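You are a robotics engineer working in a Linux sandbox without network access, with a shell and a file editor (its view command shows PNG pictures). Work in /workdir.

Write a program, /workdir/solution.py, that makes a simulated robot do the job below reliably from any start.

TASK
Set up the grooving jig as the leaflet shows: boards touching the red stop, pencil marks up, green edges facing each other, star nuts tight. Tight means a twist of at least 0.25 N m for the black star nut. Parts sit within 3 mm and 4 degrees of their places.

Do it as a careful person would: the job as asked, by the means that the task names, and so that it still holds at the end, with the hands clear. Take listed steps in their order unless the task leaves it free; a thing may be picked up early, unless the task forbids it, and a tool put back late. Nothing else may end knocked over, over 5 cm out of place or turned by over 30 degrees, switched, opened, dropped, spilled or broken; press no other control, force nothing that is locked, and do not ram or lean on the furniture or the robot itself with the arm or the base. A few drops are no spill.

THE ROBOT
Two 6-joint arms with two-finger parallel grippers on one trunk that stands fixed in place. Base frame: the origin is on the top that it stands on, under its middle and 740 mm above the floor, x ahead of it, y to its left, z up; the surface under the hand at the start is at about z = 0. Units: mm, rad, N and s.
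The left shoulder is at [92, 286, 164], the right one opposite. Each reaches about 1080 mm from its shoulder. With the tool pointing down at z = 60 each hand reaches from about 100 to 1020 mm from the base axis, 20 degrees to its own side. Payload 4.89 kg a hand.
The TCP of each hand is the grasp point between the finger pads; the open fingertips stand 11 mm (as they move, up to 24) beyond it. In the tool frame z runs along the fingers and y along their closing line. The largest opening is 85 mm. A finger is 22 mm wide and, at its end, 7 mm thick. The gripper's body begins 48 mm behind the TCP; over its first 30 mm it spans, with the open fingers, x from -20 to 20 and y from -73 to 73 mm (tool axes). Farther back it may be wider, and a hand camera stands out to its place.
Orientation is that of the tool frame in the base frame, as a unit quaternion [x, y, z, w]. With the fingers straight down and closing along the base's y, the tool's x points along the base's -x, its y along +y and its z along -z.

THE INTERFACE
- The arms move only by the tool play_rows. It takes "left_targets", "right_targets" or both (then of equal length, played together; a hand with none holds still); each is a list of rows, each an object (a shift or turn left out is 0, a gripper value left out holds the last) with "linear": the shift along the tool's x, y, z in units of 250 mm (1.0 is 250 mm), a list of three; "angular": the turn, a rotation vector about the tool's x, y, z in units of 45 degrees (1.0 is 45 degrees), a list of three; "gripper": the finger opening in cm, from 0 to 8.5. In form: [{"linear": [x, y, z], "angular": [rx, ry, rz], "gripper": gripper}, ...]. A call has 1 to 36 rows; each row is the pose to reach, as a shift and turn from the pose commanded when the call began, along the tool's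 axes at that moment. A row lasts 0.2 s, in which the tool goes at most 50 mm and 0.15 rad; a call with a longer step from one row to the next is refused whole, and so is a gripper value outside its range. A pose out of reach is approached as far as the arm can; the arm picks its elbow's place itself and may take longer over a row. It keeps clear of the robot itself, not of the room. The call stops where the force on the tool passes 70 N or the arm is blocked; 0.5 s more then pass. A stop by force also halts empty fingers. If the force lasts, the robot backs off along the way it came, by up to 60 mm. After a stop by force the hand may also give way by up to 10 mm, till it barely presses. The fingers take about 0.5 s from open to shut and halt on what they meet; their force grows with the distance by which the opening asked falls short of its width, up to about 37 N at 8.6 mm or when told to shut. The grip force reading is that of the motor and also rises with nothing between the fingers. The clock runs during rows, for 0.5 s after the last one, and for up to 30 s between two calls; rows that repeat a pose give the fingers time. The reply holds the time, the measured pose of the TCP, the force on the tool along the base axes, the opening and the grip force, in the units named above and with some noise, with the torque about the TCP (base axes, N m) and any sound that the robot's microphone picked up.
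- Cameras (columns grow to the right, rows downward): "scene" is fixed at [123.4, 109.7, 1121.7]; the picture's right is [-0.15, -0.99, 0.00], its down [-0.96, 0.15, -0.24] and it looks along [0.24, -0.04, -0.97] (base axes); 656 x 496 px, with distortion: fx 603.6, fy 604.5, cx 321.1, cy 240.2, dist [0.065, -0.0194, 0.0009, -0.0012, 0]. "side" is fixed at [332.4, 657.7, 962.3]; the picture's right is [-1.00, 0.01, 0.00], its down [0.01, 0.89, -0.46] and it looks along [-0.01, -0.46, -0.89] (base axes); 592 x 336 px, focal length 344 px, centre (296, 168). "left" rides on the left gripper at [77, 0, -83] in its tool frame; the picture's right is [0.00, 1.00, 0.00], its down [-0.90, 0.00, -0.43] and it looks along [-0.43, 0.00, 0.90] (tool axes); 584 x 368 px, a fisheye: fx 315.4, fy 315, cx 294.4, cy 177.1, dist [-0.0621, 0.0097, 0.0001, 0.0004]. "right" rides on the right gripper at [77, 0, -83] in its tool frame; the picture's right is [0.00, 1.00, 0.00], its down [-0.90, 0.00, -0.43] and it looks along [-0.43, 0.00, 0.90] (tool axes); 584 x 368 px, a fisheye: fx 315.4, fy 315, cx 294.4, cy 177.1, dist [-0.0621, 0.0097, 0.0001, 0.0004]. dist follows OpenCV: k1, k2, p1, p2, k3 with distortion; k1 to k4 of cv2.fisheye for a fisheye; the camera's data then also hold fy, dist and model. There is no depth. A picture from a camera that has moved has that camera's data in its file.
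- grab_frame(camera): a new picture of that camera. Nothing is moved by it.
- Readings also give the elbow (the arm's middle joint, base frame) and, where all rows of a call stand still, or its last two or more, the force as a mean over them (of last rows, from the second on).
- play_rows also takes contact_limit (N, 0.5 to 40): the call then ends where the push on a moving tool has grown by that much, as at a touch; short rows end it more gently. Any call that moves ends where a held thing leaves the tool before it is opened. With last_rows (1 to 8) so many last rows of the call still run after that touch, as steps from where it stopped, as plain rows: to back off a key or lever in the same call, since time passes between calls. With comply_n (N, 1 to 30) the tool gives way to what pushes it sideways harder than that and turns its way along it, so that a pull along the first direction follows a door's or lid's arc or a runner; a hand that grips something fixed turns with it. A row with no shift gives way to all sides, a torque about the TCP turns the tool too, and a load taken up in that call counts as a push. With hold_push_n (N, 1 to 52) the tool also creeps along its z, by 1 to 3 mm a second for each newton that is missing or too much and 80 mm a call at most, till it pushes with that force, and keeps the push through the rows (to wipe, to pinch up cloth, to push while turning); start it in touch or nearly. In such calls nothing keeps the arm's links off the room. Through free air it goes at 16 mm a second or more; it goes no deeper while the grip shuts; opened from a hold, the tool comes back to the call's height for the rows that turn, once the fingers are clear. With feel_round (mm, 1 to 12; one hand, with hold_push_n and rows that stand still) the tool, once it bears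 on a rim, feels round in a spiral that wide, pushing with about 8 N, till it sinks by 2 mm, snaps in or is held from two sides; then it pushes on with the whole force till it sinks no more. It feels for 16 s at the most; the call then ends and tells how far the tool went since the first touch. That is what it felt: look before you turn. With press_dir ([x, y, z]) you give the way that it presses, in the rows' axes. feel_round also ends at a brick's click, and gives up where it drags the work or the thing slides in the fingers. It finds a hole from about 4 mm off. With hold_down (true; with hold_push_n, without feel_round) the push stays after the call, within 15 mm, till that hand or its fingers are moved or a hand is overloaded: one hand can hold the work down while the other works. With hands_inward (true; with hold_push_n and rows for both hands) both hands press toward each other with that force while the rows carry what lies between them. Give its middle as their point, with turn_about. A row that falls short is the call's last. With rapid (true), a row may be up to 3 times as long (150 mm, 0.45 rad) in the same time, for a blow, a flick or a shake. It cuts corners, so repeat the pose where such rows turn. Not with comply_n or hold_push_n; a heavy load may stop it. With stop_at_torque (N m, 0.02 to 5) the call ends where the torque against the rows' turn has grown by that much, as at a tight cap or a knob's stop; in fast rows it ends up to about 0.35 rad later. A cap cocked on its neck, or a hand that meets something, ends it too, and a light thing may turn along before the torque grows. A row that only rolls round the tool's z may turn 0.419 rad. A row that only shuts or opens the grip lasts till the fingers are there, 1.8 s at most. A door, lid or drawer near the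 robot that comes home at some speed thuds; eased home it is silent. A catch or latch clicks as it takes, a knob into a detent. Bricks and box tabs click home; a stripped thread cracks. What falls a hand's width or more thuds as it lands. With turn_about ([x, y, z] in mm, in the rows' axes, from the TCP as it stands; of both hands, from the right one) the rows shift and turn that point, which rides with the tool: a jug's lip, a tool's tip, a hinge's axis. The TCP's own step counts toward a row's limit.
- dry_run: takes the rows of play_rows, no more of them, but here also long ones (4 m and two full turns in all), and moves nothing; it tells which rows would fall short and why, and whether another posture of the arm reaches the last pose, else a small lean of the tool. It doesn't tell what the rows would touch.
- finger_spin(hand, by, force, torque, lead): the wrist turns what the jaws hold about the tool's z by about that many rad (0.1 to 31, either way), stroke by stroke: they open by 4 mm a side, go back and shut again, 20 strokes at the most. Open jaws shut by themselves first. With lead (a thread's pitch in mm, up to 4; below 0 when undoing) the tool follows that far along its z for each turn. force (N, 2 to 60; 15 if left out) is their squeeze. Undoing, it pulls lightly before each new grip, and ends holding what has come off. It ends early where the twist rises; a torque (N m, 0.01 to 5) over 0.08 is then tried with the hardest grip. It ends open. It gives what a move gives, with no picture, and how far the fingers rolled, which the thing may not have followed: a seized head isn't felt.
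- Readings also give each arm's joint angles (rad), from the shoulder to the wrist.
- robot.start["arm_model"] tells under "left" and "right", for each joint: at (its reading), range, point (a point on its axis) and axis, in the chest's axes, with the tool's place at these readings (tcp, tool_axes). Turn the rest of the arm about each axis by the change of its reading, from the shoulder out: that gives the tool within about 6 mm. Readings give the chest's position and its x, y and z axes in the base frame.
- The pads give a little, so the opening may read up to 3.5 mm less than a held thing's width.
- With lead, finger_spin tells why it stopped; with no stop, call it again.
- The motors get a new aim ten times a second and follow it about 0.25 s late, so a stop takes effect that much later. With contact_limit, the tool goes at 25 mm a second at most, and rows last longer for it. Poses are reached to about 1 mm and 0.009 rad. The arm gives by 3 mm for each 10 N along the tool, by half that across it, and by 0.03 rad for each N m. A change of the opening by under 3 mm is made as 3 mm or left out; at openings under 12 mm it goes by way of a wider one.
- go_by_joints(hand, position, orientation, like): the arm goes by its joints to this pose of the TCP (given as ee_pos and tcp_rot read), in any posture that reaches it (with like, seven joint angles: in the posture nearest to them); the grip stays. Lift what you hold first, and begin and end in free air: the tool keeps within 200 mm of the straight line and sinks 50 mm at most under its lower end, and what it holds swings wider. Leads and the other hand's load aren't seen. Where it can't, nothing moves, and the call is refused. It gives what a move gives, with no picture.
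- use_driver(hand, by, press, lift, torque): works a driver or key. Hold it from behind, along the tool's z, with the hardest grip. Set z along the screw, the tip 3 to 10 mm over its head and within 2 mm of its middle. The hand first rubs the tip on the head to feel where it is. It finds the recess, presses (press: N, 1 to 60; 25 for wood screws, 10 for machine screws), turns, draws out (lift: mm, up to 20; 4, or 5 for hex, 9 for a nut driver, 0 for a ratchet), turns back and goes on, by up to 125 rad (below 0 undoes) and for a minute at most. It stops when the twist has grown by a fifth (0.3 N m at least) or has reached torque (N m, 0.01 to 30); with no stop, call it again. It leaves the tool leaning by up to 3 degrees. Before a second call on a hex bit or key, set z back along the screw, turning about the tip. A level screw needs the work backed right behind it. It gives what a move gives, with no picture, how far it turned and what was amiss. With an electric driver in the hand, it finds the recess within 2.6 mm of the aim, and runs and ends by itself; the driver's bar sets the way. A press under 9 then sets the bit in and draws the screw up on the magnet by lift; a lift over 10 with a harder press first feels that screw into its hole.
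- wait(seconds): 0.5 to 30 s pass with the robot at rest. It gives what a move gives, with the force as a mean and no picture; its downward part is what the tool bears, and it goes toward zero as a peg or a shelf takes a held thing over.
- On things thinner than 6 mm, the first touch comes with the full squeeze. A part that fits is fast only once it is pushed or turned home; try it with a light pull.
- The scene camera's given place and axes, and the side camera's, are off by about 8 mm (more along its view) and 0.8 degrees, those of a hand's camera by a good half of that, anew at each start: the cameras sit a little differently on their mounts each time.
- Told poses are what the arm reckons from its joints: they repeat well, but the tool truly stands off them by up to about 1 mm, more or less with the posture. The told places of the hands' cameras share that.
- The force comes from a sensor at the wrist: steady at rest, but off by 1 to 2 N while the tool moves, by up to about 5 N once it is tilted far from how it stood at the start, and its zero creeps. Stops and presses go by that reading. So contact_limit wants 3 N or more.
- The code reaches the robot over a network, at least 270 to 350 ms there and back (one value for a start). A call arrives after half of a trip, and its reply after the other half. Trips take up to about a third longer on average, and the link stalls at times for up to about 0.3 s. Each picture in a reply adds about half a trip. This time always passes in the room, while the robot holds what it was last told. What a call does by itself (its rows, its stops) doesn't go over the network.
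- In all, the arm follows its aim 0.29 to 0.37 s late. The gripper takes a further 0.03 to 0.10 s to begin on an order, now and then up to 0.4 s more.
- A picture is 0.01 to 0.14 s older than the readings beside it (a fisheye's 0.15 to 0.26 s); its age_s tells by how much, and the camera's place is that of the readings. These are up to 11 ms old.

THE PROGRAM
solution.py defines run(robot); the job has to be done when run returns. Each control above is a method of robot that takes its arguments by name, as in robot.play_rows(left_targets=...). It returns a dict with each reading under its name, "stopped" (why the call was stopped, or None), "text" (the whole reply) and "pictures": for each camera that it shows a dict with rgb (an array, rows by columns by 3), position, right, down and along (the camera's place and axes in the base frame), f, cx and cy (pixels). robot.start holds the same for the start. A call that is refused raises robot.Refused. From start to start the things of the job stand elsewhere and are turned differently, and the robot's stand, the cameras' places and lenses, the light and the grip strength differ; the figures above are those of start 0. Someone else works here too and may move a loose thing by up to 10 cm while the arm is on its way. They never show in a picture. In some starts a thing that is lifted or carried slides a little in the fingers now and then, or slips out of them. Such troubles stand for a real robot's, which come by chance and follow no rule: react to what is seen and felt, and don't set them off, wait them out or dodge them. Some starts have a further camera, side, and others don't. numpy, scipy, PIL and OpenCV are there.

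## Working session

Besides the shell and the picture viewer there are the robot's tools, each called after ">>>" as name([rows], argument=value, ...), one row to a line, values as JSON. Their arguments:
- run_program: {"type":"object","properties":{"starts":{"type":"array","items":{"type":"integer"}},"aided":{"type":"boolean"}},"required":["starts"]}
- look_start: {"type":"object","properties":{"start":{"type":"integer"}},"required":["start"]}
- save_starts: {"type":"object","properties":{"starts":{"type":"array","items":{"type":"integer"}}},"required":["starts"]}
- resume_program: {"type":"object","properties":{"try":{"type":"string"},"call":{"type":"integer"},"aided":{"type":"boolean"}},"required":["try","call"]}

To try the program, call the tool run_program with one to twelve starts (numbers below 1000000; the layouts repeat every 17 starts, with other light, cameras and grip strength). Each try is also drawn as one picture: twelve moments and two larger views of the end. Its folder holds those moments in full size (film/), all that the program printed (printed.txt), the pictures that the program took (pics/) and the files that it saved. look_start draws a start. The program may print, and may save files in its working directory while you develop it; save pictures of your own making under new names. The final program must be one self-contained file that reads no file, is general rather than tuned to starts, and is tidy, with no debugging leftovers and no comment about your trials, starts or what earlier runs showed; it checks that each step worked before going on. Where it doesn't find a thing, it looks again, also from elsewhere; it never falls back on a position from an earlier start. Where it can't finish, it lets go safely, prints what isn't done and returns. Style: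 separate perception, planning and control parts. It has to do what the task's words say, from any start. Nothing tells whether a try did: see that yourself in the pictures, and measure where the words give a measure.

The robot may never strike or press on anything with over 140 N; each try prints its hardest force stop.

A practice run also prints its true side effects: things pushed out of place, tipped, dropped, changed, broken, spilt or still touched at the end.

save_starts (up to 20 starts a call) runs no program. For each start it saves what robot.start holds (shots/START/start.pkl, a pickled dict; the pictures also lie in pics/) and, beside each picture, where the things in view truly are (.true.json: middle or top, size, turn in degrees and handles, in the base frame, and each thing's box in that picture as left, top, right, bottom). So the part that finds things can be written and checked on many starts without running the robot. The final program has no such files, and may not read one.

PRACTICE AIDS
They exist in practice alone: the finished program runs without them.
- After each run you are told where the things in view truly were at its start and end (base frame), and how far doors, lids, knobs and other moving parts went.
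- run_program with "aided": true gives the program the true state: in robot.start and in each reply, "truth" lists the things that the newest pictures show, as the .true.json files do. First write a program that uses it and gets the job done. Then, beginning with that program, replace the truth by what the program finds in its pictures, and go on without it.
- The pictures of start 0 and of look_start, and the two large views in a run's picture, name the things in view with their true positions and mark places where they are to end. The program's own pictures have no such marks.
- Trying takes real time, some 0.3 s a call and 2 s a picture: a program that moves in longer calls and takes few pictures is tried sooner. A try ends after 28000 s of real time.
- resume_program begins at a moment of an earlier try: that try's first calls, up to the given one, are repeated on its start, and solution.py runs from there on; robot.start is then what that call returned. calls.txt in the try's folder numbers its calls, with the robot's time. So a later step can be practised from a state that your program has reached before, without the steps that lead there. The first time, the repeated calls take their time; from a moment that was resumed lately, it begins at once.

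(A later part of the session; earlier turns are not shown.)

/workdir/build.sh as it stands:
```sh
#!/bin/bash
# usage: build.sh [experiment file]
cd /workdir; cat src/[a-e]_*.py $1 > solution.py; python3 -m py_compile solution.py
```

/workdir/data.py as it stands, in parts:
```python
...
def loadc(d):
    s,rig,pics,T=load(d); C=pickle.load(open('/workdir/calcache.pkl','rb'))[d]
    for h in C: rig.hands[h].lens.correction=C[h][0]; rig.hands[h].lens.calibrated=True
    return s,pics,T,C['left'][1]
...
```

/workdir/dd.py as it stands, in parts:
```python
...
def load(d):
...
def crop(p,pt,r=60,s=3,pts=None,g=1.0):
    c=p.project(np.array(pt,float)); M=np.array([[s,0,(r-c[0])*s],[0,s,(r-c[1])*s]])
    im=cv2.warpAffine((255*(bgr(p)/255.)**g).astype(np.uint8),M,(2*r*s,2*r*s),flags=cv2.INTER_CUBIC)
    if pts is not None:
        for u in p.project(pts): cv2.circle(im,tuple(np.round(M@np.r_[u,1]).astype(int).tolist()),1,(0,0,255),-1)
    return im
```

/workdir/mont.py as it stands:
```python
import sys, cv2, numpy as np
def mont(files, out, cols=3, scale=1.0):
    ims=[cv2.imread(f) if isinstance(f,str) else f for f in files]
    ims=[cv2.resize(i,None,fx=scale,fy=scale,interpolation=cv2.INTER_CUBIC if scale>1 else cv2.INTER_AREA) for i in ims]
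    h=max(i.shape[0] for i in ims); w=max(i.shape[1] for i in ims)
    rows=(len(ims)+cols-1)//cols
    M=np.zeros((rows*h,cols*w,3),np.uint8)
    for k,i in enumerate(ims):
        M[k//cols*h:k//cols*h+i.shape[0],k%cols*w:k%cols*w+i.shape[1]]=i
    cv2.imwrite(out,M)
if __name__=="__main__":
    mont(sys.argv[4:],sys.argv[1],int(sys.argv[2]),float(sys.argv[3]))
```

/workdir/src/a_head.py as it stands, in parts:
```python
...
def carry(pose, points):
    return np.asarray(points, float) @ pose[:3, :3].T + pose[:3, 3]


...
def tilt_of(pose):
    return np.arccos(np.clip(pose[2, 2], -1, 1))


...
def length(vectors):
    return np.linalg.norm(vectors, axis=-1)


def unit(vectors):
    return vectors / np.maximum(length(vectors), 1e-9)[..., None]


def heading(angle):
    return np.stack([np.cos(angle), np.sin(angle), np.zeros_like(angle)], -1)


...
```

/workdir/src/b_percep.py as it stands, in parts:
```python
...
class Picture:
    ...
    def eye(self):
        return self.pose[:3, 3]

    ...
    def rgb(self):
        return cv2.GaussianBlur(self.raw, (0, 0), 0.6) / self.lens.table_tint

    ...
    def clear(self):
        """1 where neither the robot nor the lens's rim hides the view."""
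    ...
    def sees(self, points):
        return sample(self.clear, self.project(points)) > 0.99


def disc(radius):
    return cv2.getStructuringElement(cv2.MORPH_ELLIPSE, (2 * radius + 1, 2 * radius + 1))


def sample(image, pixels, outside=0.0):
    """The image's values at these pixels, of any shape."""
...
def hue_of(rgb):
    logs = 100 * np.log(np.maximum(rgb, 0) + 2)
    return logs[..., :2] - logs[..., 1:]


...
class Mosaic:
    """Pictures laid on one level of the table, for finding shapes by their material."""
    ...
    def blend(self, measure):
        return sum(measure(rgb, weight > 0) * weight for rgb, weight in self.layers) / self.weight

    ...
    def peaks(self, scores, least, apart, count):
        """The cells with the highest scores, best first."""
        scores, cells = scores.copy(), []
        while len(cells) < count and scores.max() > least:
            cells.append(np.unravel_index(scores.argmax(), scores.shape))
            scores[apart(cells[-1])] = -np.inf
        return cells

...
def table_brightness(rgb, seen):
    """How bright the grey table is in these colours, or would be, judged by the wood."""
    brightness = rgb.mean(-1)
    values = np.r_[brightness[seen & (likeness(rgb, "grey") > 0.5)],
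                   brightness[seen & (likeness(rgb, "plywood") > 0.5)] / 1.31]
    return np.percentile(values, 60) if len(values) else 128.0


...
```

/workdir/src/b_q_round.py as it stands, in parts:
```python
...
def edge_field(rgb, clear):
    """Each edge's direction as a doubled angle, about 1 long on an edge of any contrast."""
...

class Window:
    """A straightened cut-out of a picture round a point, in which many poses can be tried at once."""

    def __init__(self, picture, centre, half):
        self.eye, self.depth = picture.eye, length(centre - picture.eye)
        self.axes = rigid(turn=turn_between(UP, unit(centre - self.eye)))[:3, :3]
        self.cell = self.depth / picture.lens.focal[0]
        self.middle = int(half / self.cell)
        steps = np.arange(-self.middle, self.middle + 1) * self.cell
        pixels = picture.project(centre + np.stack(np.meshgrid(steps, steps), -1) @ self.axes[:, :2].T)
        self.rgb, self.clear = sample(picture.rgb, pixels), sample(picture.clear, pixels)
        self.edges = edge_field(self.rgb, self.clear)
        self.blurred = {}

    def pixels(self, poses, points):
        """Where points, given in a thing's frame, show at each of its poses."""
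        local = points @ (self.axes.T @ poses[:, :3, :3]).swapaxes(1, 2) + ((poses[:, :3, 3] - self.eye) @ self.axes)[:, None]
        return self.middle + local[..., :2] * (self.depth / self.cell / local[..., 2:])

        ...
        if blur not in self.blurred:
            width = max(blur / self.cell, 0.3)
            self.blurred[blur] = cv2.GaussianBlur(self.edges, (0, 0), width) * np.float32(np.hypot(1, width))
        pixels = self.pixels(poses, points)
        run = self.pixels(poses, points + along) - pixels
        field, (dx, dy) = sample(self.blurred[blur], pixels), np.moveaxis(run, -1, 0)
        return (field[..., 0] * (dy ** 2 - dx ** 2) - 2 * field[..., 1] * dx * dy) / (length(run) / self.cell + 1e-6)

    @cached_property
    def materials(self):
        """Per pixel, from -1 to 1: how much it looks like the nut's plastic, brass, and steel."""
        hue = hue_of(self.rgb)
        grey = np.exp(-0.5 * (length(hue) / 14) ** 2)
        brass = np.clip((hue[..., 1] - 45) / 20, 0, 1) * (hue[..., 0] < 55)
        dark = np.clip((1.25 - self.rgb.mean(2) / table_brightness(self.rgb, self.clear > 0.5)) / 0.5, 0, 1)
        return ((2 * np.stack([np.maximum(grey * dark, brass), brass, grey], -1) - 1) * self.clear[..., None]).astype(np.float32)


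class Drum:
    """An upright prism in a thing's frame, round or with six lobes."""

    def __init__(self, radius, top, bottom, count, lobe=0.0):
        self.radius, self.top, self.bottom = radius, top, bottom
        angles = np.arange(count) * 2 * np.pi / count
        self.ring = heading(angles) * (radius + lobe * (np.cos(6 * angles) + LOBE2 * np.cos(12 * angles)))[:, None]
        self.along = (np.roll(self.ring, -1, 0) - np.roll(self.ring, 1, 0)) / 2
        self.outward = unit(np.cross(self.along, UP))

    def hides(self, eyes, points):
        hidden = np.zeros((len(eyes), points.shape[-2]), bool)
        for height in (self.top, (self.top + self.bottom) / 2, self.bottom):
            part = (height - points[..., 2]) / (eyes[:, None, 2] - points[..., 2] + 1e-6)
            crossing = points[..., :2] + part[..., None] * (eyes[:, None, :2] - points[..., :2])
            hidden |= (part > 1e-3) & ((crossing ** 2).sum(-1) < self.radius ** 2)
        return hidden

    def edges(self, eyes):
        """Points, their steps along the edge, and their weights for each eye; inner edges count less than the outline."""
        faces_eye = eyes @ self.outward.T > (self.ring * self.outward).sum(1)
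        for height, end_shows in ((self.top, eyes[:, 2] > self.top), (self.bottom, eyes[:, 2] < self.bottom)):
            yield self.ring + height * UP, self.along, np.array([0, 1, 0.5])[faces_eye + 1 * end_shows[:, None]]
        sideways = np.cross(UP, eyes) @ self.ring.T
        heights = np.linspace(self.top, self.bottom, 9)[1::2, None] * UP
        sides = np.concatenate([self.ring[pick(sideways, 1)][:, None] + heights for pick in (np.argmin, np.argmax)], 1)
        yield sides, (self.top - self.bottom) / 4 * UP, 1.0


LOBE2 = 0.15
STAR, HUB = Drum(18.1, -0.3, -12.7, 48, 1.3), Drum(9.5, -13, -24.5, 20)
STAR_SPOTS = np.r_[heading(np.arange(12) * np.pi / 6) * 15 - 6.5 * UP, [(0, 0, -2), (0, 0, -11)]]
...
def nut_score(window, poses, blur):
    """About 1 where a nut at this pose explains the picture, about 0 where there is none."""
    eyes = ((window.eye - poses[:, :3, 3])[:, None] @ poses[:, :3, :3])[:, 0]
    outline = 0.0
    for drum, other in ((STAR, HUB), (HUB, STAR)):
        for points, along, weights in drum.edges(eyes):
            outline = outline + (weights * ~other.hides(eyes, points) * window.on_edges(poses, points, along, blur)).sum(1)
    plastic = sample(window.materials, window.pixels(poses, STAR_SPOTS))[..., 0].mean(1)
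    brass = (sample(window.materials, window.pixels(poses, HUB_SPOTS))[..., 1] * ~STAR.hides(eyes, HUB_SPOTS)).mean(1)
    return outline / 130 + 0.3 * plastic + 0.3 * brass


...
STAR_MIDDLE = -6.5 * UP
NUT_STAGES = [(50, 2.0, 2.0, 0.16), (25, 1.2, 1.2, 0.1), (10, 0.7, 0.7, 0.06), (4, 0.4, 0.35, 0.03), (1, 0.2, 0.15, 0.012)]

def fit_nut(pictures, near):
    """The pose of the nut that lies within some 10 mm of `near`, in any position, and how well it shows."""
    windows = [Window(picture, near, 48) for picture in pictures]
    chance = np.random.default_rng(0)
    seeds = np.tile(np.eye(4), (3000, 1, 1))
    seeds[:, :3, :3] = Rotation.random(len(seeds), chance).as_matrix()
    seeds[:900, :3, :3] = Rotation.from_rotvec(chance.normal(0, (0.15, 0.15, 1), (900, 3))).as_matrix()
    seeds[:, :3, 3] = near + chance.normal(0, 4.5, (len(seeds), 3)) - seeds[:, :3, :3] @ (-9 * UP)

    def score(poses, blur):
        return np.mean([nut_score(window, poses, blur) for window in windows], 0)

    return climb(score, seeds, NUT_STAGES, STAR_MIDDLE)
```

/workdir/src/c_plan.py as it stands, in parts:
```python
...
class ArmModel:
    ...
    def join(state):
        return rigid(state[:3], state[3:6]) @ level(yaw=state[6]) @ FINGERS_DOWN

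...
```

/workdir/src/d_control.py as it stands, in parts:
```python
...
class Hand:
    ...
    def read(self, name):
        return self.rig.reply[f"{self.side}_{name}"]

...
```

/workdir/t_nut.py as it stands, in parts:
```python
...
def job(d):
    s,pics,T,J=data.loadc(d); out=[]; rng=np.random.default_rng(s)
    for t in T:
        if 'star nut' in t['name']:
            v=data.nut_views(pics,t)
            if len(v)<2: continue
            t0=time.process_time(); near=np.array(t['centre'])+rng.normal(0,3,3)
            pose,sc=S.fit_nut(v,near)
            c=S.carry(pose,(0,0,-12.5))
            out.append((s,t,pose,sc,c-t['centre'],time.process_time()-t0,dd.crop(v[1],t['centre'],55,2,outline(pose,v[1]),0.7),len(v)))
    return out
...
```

View /workdir/v/a.png

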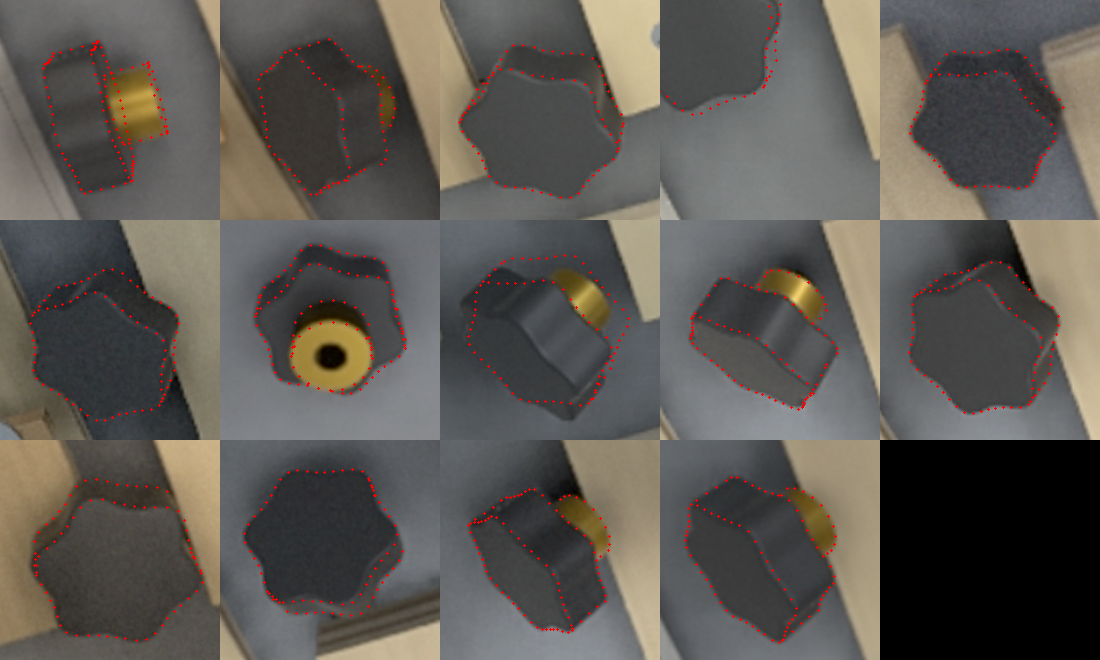

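```bash
cd /workdir && python3 - <<'E'
s=open('src/b_q_round.py').read()
s=s.replace("(radius + lobe * (np.cos(6 * angles) + LOBE2 * np.cos(12 * angles)))[:, None]","(radius + lobe * np.cos(6 * angles))[:, None]")
s=s.replace("LOBE2 = 0.15\n","").replace("Drum(18.1, -0.3, -12.7, 48, 1.3), Drum(9.5, -13, -24.5, 20)","Drum(18.0, -0.3, -12.5, 48, 1.8), Drum(9.5, -12.8, -24.4, 20)")
a=s.index("    @cached_property\n    def materials"); b=s.index("class Drum")
s=s[:a].rstrip()+"\n\n\n"+s[b:]
s=s.replace('''        self.rgb, self.clear = sample(picture.rgb, pixels), sample(picture.clear, pixels)
        self.edges = edge_field(self.rgb, self.clear)
''','''        rgb, clear = sample(picture.rgb, pixels), sample(picture.clear, pixels)
        self.edges, self.materials = edge_field(rgb, clear), hardware_likeness(rgb, clear)
''')
s=s.replace('''class Window:''','''def hardware_likeness(rgb, clear):
    """Per pixel, from -1 to 1: how much it looks like black plastic, like brass, and like steel."""
    hue = hue_of(rgb)
    grey = np.exp(-0.5 * (length(hue) / 14) ** 2)
    brass = np.clip((hue[..., 1] - 50) / 20, 0, 1) * (hue[..., 0] < 55)
    dark = np.clip((1.25 - rgb.mean(2) / table_brightness(rgb, clear > 0.5)) / 0.5, 0, 1)
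    return ((2 * np.stack([grey * dark, brass, grey], -1) - 1) * clear[..., None]).astype(np.float32)


class Window:''')
s=s.replace("window.pixels(poses, STAR_SPOTS))[..., 0].mean(1)","window.pixels(poses, STAR_SPOTS))[..., 0]\n    plastic = np.where(HUB.hides(eyes, STAR_SPOTS), 0.5, plastic).mean(1)")
a=s.index("    seeds = np.tile(np.eye(4), (3000"); b=s.index("    def score(poses, blur)")
s=s[:a]+'''    tilts = np.radians(np.r_[abs(chance.normal(0, 12, 1200)), chance.uniform(20, 60, 1600), chance.uniform(60, 180, 1200)])
    ways, spins = chance.uniform(0, 2 * np.pi, (2, len(tilts)))
    seeds = np.tile(np.eye(4), (len(tilts), 1, 1))
    seeds[:, :3, :3] = Rotation.from_euler("ZYZ", np.c_[ways, tilts, spins]).as_matrix()
    seeds[:, :3, 3] = near + chance.normal(0, 4.5, (len(seeds), 3)) - seeds[:, :3, :3] @ STAR_MIDDLE

'''+s[b:]
s=s.replace("NUT_STAGES = [(50, 2.0, 2.0, 0.16), (25, 1.2, 1.2, 0.1), (10,","NUT_STAGES = [(100, 2.0, 2.0, 0.16), (40, 1.2, 1.2, 0.1), (12,")
s+='''

def ring_scores(mosaic, inner, outer, material):
    """At each cell: how well a round thing of this material, its rim between the two radii, shows there."""
    reach = np.arange(-int(outer / mosaic.cell) - 1, int(outer / mosaic.cell) + 2) * mosaic.cell
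    down, across = np.meshgrid(reach, reach, indexing="ij")
    radius, angle = np.hypot(down, across), np.arctan2(down, across)
    band = np.clip(np.minimum(radius - inner, outer - radius) / mosaic.cell + 0.5, 0, 1) * mosaic.cell / (np.pi * (inner + outer))
    face = (radius < inner) & (radius > 5)

    def measure(rgb, seen):
        field = edge_field(rgb, cv2.erode(seen.astype(np.float32), disc(3)))
        rim = sum(cv2.filter2D(field[..., k], -1, band * wave(2 * angle)) for k, wave in enumerate((np.cos, np.sin)))
        return rim + 0.4 * cv2.filter2D(hardware_likeness(rgb, seen)[..., material], -1, face / face.sum())

    return mosaic.blend(measure)


def spot_nuts(pictures, count, height=18.0, **region):
    """Places that look like a nut, likeliest first."""
    mosaic = Mosaic(pictures, height, cell=2, **region)
    scores = ring_scores(mosaic, 14, 23, 0)
    cells = mosaic.peaks(scores, 0.2, lambda cell: length(mosaic.points - mosaic.points[cell]) < 30, count)
    return [(mosaic.points[cell], scores[cell]) for cell in cells]
'''
open('src/b_q_round.py','w').write(s)
E
./build.sh; cat > t_spot.py <<'E'
import data,dd,solution as S,numpy as np,time
from multiprocessing import Pool
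def job(d):
    s,pics,T,J=data.loadc(d); sv=[p for p in pics if p.tag=='survey']; t0=time.process_time()
    C=S.spot_nuts(sv,9); N=[t for t in T if 'star nut' in t['name']]; o=[]
    for c,sc in C:
        e=[S.length(c[:2]-t['centre'][:2]) for t in N]; k=np.argmin(e)
        o.append('%.2f[%d T%d]'%(sc,e[k],N[k]['tilt']) if e[k]<20 else '%.2f(%d,%d)'%(sc,*c[:2]))
    return '%d %.1fs '%(s,time.process_time()-t0)+' '.join(o)
if __name__=='__main__': print('\n'.join(Pool(2).map(job,data.RUNS)))
E
OMP_NUM_THREADS=1 python3 t_spot.py; sed -i 's/pose,sc=S.fit_nut(v,near)/v=v[:2]; pose,sc=S.fit_nut(v,near+(0,0,3))/' t_nut.py; OMP_NUM_THREADS=1 python3 t_nut.py | awk '{printf "%s %s %s %s%s | ", $1,$3,$4,$5,($NF=="BAD"?" BAD":"")}'
```

```text
1 0.9s 2.25[1 T0] 2.00[1 T0] 1.62[1 T49] 1.53(-76,114) 1.49[2 T90] 1.47(444,-748) 1.34(12,36) 1.29(506,-740) 1.27(6,-118)
14 1.0s 2.13[3 T0] 2.02[2 T0] 1.93[0 T0] 1.80[2 T0] 1.37(422,-644) 1.34(8,120) 1.19(6,34) 1.07(-6,-32) 1.05(142,-338)
16 0.9s 1.94[0 T0] 1.86[2 T0] 1.64[2 T0] 1.60[1 T0] 1.34(-10,-38) 1.33(-68,164) 1.25(446,-698) 1.22(402,-698) 1.14(468,264)
3 0.9s 1.93[2 T0] 1.79[1 T0] 1.78[3 T0] 1.68[1 T0] 1.36(64,-18) 1.27(-70,166) 1.26(14,38) 1.16(8,-90) 1.16(-72,112)
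32 0.9s 1.66[1 T0] 1.66[4 T14] 1.63[1 T0] 1.36(466,-290) 1.29(420,-694) 1.28(422,-732) 1.28(8,-122) 1.22(150,-344) 1.21(-72,112)
36 0.8s 2.24[2 T0] 1.93[1 T14] 1.80[3 T0] 1.67[3 T0] 1.38(448,-698) 1.35(-76,110) 1.22(522,-768) 1.19(524,-800) 1.19(-70,166)
40 0.9s 1.91[3 T0] 1.79[0 T0] 1.60(-74,108) 1.47[4 T19] 1.38(510,-738) 1.33(446,-744) 1.29(452,-38) 1.28(-68,160) 1.27(546,-108)
51 0.9s 1.80[2 T0] 1.76[1 T0] 1.75[3 T180] 1.62[2 T0] 1.53(440,-660) 1.36(-8,-36) 1.35(-70,166) 1.29(14,34) 1.28(60,-20)
7 1.0s 1.81[5 T0] 1.76[2 T25] 1.73[1 T46] 1.34[3 T47] 1.33(14,36) 1.24(520,-742) 1.23(-70,166) 1.15(62,30) 1.15(444,-742)
8 0.9s 1.78[1 T0] 1.75[4 T48] 1.52[2 T49] 1.42[2 T5] 1.34(478,-690) 1.22(66,-2) 1.16(466,-750) 1.14(-12,30) 1.11(-2,-110)
9 1.0s 1.90[2 T0] 1.79[1 T0] 1.71[2 T49] 1.53[2 T0] 1.33(454,-642) 1.16(446,-728) 1.15(62,-2) 1.13(-8,116) 1.09(-8,-88)
1 T90 88.4 sc1.34 | 1 T49 48.4 sc0.90 | 1 T0 1.5 sc1.20 | 14 T0 1.4 sc1.06 | 14 T0 1.3 sc1.17 | 14 T0 1.2 sc1.17 | 14 T0 1.0 sc1.20 | 16 T0 1.9 sc0.97 | 16 T0 1.8 sc1.22 | 16 T0 1.0 sc1.20 | 3 T0 1.2 sc1.13 | 3 T0 0.6 sc0.99 | 3 T0 1.2 sc1.20 | 3 T0 1.5 sc1.22 | 32 T14 13.9 sc0.99 | 32 T0 27.7 sc0.68 BAD | 32 T0 0.9 sc1.24 | 32 T0 0.7 sc1.19 | 36 T0 1.8 sc1.07 | 36 T0 1.2 sc1.17 | 36 T0 1.0 sc1.18 | 36 T14 15.3 sc1.01 | 40 T0 0.9 sc1.16 | 40 T0 2.8 sc0.97 | 40 T0 1.2 sc1.16 | 40 T19 19.3 sc0.87 | 51 T0 0.8 sc1.12 | 51 T0 0.8 sc1.12 | 51 T180 179.5 sc1.83 | 7 T0 1.3 sc1.13 | 7 T47 46.3 sc1.10 | 7 T46 49.4 sc0.86 | 7 T25 24.6 sc0.97 | 8 T5 3.1 sc1.00 | 8 T48 47.7 sc1.09 | 8 T49 48.8 sc1.12 | 8 T0 2.6 sc1.18 | 9 T0 1.5 sc1.14 | 9 T0 1.5 sc1.24 | 9 T0 1.6 sc1.27 | 9 T49 48.5 sc1.13 | 
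```

```bash
cd /workdir && cat > t_spot.py <<'E'
import data,dd,solution as S,numpy as np,time
from multiprocessing import Pool
def views(pics,c,n=3):
    ring=c+S.heading(np.arange(8)*np.pi/4)*22
    ok=[p for p in pics if p.sees(ring).all() and S.unit(p.eye-c)[2]>0.6]
    return sorted(ok,key=lambda p:S.length(p.eye-c)/S.unit(p.eye-c)[2])[:n]
def job(d):
    s,pics,T,J=data.loadc(d); sv=[p for p in pics if p.tag in('survey','cal')]; t0=time.process_time()
    C=S.spot_nuts(sv,8,centre=(380,0),half=(280,640)); N=[t for t in T if 'star nut' in t['name']]; o=[]
    for c,sc in C:
        v=views(sv,c)
        if not v: o.append('noview'); continue
        pose,f=S.fit_nut(v,c); c=S.carry(pose,(0,0,-12.5))
        e=[S.length(c-t['centre']) for t in N]; k=np.argmin(e)
        o.append('%.1f/%.2f'%(sc,f)+('[%d v%d T%d>%d]'%(e[k],len(v),N[k]['tilt'],np.degrees(S.tilt_of(pose))) if e[k]<20 else '(%d,%d,%d)'%(*c,)))
    return '%d %.0fs '%(s,time.process_time()-t0)+' '.join(o)
if __name__=='__main__': print('\n'.join(Pool(2).map(job,data.RUNS)))
E
OMP_NUM_THREADS=1 python3 t_spot.py; python3 - <<'E'
import data,dd,solution as S,numpy as np
ims=[]
for d in ('runs/006_start40','runs/006_start14'):
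    s,pics,T,J=data.loadc(d); m=S.Mosaic([p for p in pics if p.tag=='survey'],10,(330,0),(480,900),3)
    im=np.stack([m.blend(lambda rgb,seen:rgb[...,k]) for k in(2,1,0)],-1)[::-1,::-1]; ims.append(np.clip(im,0,255).astype(np.uint8))
dd.mont(ims,'v/a.png',2)
E
```

```text
1 10s 2.2/1.05[4 v2 T0>4] 1.9/1.03[2 v3 T0>1] 1.3/1.15[0 v3 T49>48] 1.2/1.12[4 v1 T90>68] 1.0/0.37(147,-347,25) 0.9/0.47(454,-61,6) 0.9/0.50[17 v3 T0>7] 0.9/0.20(536,72,8)
14 9s 2.0/1.25[1 v1 T0>8] 1.9/1.06[4 v3 T0>2] 1.7/1.10[1 v3 T0>2] 1.7/1.01[1 v3 T0>2] 1.1/0.20(141,-342,17) 0.9/0.22(388,-100,0) 0.9/0.14(593,-34,12) 0.8/0.31(452,-511,1)
16 8s 1.9/1.10[1 v2 T0>6] 1.9/1.14[4 v1 T0>25] 1.5/1.02[11 v1 T0>12] 1.5/0.80[3 v2 T0>8] 1.4/0.42(437,-635,25) 1.1/0.13(474,248,21) 0.9/0.55[14 v2 T0>26] 0.9/0.54(450,80,7)
3 7s 1.9/1.04[2 v3 T0>0] 1.8/1.23[7 v1 T0>25] 1.8/1.00[2 v2 T0>3] 1.4/0.82[0 v3 T0>2] 1.0/0.25(115,-292,14) 0.9/0.27(558,237,12) 0.9/0.53(441,-649,28) noview
32 8s 1.6/0.85[1 v3 T14>12] 1.6/1.11[0 v3 T0>3] 1.4/0.89[1 v2 T0>3] 1.4/0.77[8 v2 T0>10] noview 1.1/0.34(143,-341,18) 1.0/1.12[10 v1 T0>2] 0.9/0.26(259,332,0)
36 7s 2.2/1.20[6 v1 T0>29] 1.9/0.94[2 v2 T14>16] 1.7/1.09[6 v1 T0>20] 1.6/1.09[1 v3 T0>3] 1.5/0.22(461,-638,19) 1.5/0.37(426,-637,21) 1.5/0.38(395,-641,18) 1.2/0.58(526,-650,14)
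40 12s 1.9/0.96[2 v2 T0>7] 1.6/1.01[1 v3 T0>1] 1.4/0.84[1 v3 T19>18] 1.1/1.00[2 v2 T0>0] 0.8/0.55(446,-37,12) 0.8/0.37(543,-197,13) 0.8/0.39(536,-128,12) 0.8/0.43(452,35,-3)
51 10s 1.8/0.95[2 v2 T0>7] 1.7/1.54[0 v2 T180>177] 1.7/0.94[1 v3 T0>5] 1.4/0.95[2 v3 T0>2] 0.9/0.17(355,-569,35) 0.9/0.26(463,-581,15) 0.9/0.49(455,250,9) noview
7 12s 1.8/1.12[6 v1 T0>29] 1.6/0.94[0 v3 T25>24] 1.3/0.74[1 v3 T47>50] 1.2/0.91[1 v2 T46>47] 1.0/0.43(452,-105,21) 0.9/0.25(488,86,11) 0.9/0.26(451,-215,11) 0.9/0.36(451,-169,15)
8 10s 1.8/1.05[6 v2 T0>3] 1.7/1.06[3 v3 T48>47] 1.4/0.82[2 v3 T5>4] 1.3/1.17[1 v3 T49>51] 0.8/0.15(275,452,3) 0.8/0.23(471,357,3) 0.7/0.29(524,512,23) noview
9 10s 1.9/1.16[2 v2 T0>4] 1.6/1.08[5 v3 T0>1] 1.5/0.75[2 v3 T0>9] 1.4/1.16[1 v3 T49>50] 1.4/0.63(454,-644,17) noview 0.9/0.45(432,-645,16) 0.9/0.53(347,132,5)Traceback (most recent call last):
  File "<stdin>", line 4, in <module>
  File "/workdir/data.py", line 27, in loadc
    s,rig,pics,T=load(d); C=pickle.load(open('/workdir/calcache.pkl','rb'))[d]
                            ~~~~~~~~~~~~~~~~~~~~~~~~~~~~~~~~~~~~~~~~~~~~~~~^^^
KeyError: 'runs/006_start40'
```

View /workdir/v/a.png

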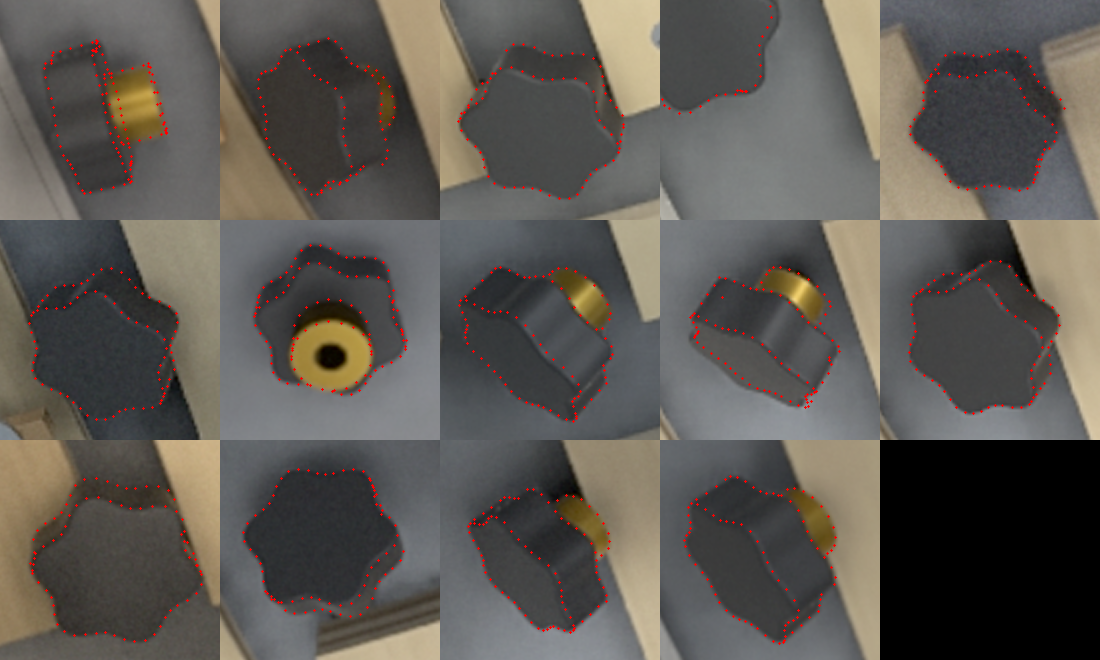

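```bash
cd /workdir
python3 - <<'E'
import dd,solution as S,numpy as np
p,T,_=dd.load('007_start4')
ims=[dd.crop(p[n],c,55,2) for n,c in ((50,(524,-84,19)),(51,(524,-84,19)),(52,(524,-84,79)),(54,(258,-58,60)),(56,(258,-58,48)),(78,(542,90,20)),(80,(542,90,100)),(81,(258,-57,98)),(82,(258,-57,80)),(86,(258,-57,68)))]
dd.mont(ims,'v/a.png',5)
E
```

```text
(no output)
```

View /workdir/v/a.png

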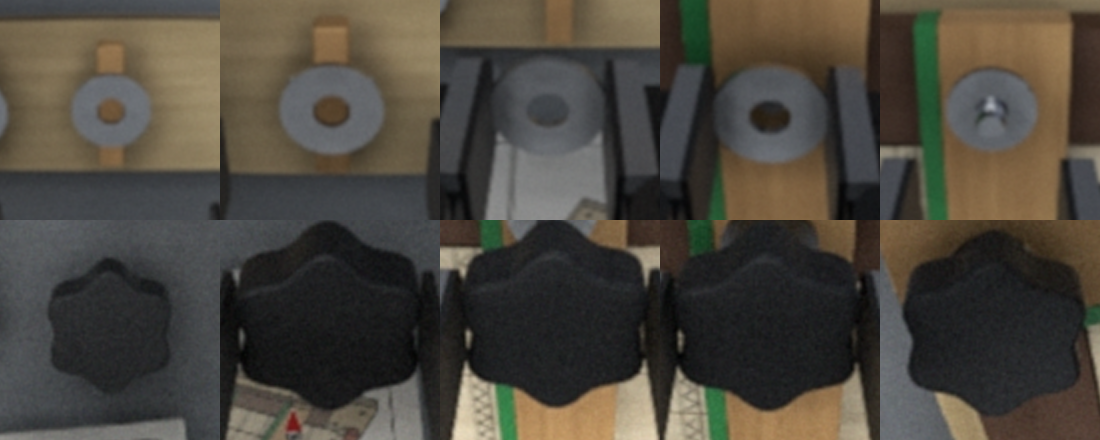

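```bash
cd /workdir && wc -l src/* && cat build.sh
```

```text
  162 src/a_head.py
  510 src/b_percep.py
  165 src/b_q_round.py
  277 src/c_plan.py
   94 src/d_control.py
  176 src/e_job.py
 1384 total
#!/bin/bash
# usage: build.sh [experiment file]
cd /workdir; cat src/[a-e]_*.py $1 > solution.py; python3 -m py_compile solution.py
```

```bash
cd /workdir && cat src/a_head.py
```

```text
"""Sets up the grooving jig: two boards, two fence strips, two guide rails, four washers, four star nuts.

Units are mm, rad, N and s. A pose is a 4 x 4 matrix in the robot's base frame.
The file has five parts: geometry, perception, planning, control and the job itself.
"""
import itertools
from dataclasses import dataclass
from functools import cached_property

import cv2
import numpy as np
from scipy import ndimage
from scipy.optimize import least_squares
from scipy.spatial.transform import Rotation


# ======================================================================================
# Geometry
# ======================================================================================

UP = np.array([0.0, 0.0, 1.0])


def rigid(position=(0, 0, 0), turn=(0, 0, 0)):
    """The pose with this position and this rotation vector."""
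    pose = np.eye(4)
    pose[:3, :3] = cv2.Rodrigues(np.asarray(turn, float))[0]
    pose[:3, 3] = position
    return pose


def level(x=0.0, y=0.0, z=0.0, yaw=0.0):
    return rigid((x, y, z), (0, 0, yaw))


def inverse(pose):
    back = np.eye(4)
    back[:3, :3] = pose[:3, :3].T
    back[:3, 3] = -pose[:3, :3].T @ pose[:3, 3]
    return back


def carry(pose, points):
    return np.asarray(points, float) @ pose[:3, :3].T + pose[:3, 3]


def shifted(pose, shift):
    moved = pose.copy()
    moved[:3, 3] += shift
    return moved


def turn_of(pose):
    return Rotation.from_matrix(pose[:3, :3]).as_rotvec()


def yaw_of(pose):
    return np.arctan2(pose[1, 0], pose[0, 0])


def tilt_of(pose):
    return np.arccos(np.clip(pose[2, 2], -1, 1))


def wrap(angle, period=2 * np.pi):
    return (angle + period / 2) % period - period / 2


def length(vectors):
    return np.linalg.norm(vectors, axis=-1)


def unit(vectors):
    return vectors / np.maximum(length(vectors), 1e-9)[..., None]


def heading(angle):
    return np.stack([np.cos(angle), np.sin(angle), np.zeros_like(angle)], -1)


def turn_between(start, end):
    """The shortest rotation vector that takes one unit vector to another."""
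    axis = np.cross(start, end)
    if length(axis) < 1e-6 and np.dot(start, end) < 0:
        return np.pi * unit(np.cross(start, (0.6, 0.8, 0.1)))
    return unit(axis) * np.arctan2(length(axis), np.dot(start, end))


# ---------------------------------------------------------------------------- the hand

FINGERS_DOWN = np.diag([-1.0, 1.0, -1.0, 1.0])
CAMERA_LEAN = np.radians(25.45)
CAMERA_MOUNT = np.array([[0, -np.cos(CAMERA_LEAN), -np.sin(CAMERA_LEAN), 76.8],
                         [1, 0, 0, 0],
                         [0, -np.sin(CAMERA_LEAN), np.cos(CAMERA_LEAN), -83.6],
                         [0, 0, 0, 1]])
CAMERA_BLOCK = ((20, -28, -120), (100, 28, -68))
FULL_GAP = 85.0


def tool_pose(position, yaw=0.0, pitch=0.0):
    """Fingers down; the camera looks toward `yaw`, and `pitch` lifts the fingers that way."""
    return rigid(position, (0, 0, yaw)) @ rigid(turn=(0, -pitch, 0)) @ FINGERS_DOWN


def tip_reach(gap):
    """How far the fingertips stand beyond the TCP at this opening."""
    return float(np.interp(gap, (0, 10, 24, 36, 52, 70, 85), (23.8, 24.0, 23.7, 22.9, 20.5, 15.8, 11.3)))


def hand_blocks(gap):
    """The gripper as boxes (low corner, high corner) in the tool frame."""
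    tip, half = tip_reach(gap), gap / 2
    blocks = [((-20, -46 - 0.32 * gap, -78), (20, 46 + 0.32 * gap, -48)),
              ((-38, -45, -142), (38, 45, -78))]
    for low, high, width, inner, outer in ((-12, 0, 11, 0, 8), (-24, -12, 11, 0, 12.5),
                                           (-38, -24, 11, 0, 15), (-48 - tip, -38, 20, -2, 33)):
        blocks.append(((-width, half + inner, tip + low), (width, half + outer, tip + high)))
        blocks.append(((-width, -half - outer, tip + low), (width, -half - inner, tip + high)))
    return np.array(blocks, float)


def block_corners(low, high):
    return np.array(list(itertools.product(*zip(low, high))), float)


# ---------------------------------------------------------------------------- the kit
# The jig's frame lies in the middle of its top, with x toward the red stop.

JIG_TOP = 18.0
JIG_HALF = (190.0, 105.0)
STOP_FACE, STOP_BACK, STOP_HALF, STOP_HEIGHT = 160.5, 180.5, 50.0, 14.0
STUD_X, STUD_Y, STUD_RADIUS, STUD_HEIGHT = 62.55, 71.3, 4.0, 37.0
CORNER_SIGNS = np.array([(1, 1, 0), (1, -1, 0), (-1, 1, 0), (-1, -1, 0)], float)
STUDS = CORNER_SIGNS * (STUD_X, STUD_Y, 0)
SCREWS = CORNER_SIGNS * (172.2, 88.1, 0)


@dataclass(eq=False)
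class Kind:
    """A kind of part. The frame of a flat part lies in the middle of its top, with x along it."""
    name: str
    length: float
    width: float
    thickness: float
    material: str
    hole_offset: float = 0.0
    mark: tuple = ()     # a material, and the spots where it shows only if the part lies the right way round

    @property
    def block(self):
        return np.array([(-self.length / 2, -self.width / 2, -self.thickness), (self.length / 2, self.width / 2, 0)])


BOARD = Kind("board", 320, 52, 16, "maple", mark=("maple", [(x, y, 0) for x in (-147, -149, -151) for y in (-1, 0, 1)]))
STRIP = Kind("fence strip", 240, 36, 16, "walnut", STUD_X)
RAIL = Kind("guide rail", 192, 40, 12, "beech", STUD_Y, ("green", [(x, -17, 0) for x in range(-90, 91, 10)]))
WASHER = Kind("washer", 24, 24, 2, "grey")
NUT = Kind("star nut", 39, 39, 25, "black")
HARDWARE_BOARD = Kind("hardware board", 400, 52, 9, "plywood")
HOLE_RADIUS, GREEN_BAND, PENCIL_SPACING = 4.5, 6.0, 36.0
LEAFLET_WIDTH, LEAFLET_LENGTH, LEAFLET_SLOPE = 420.0, 297.0, np.radians(63)
```

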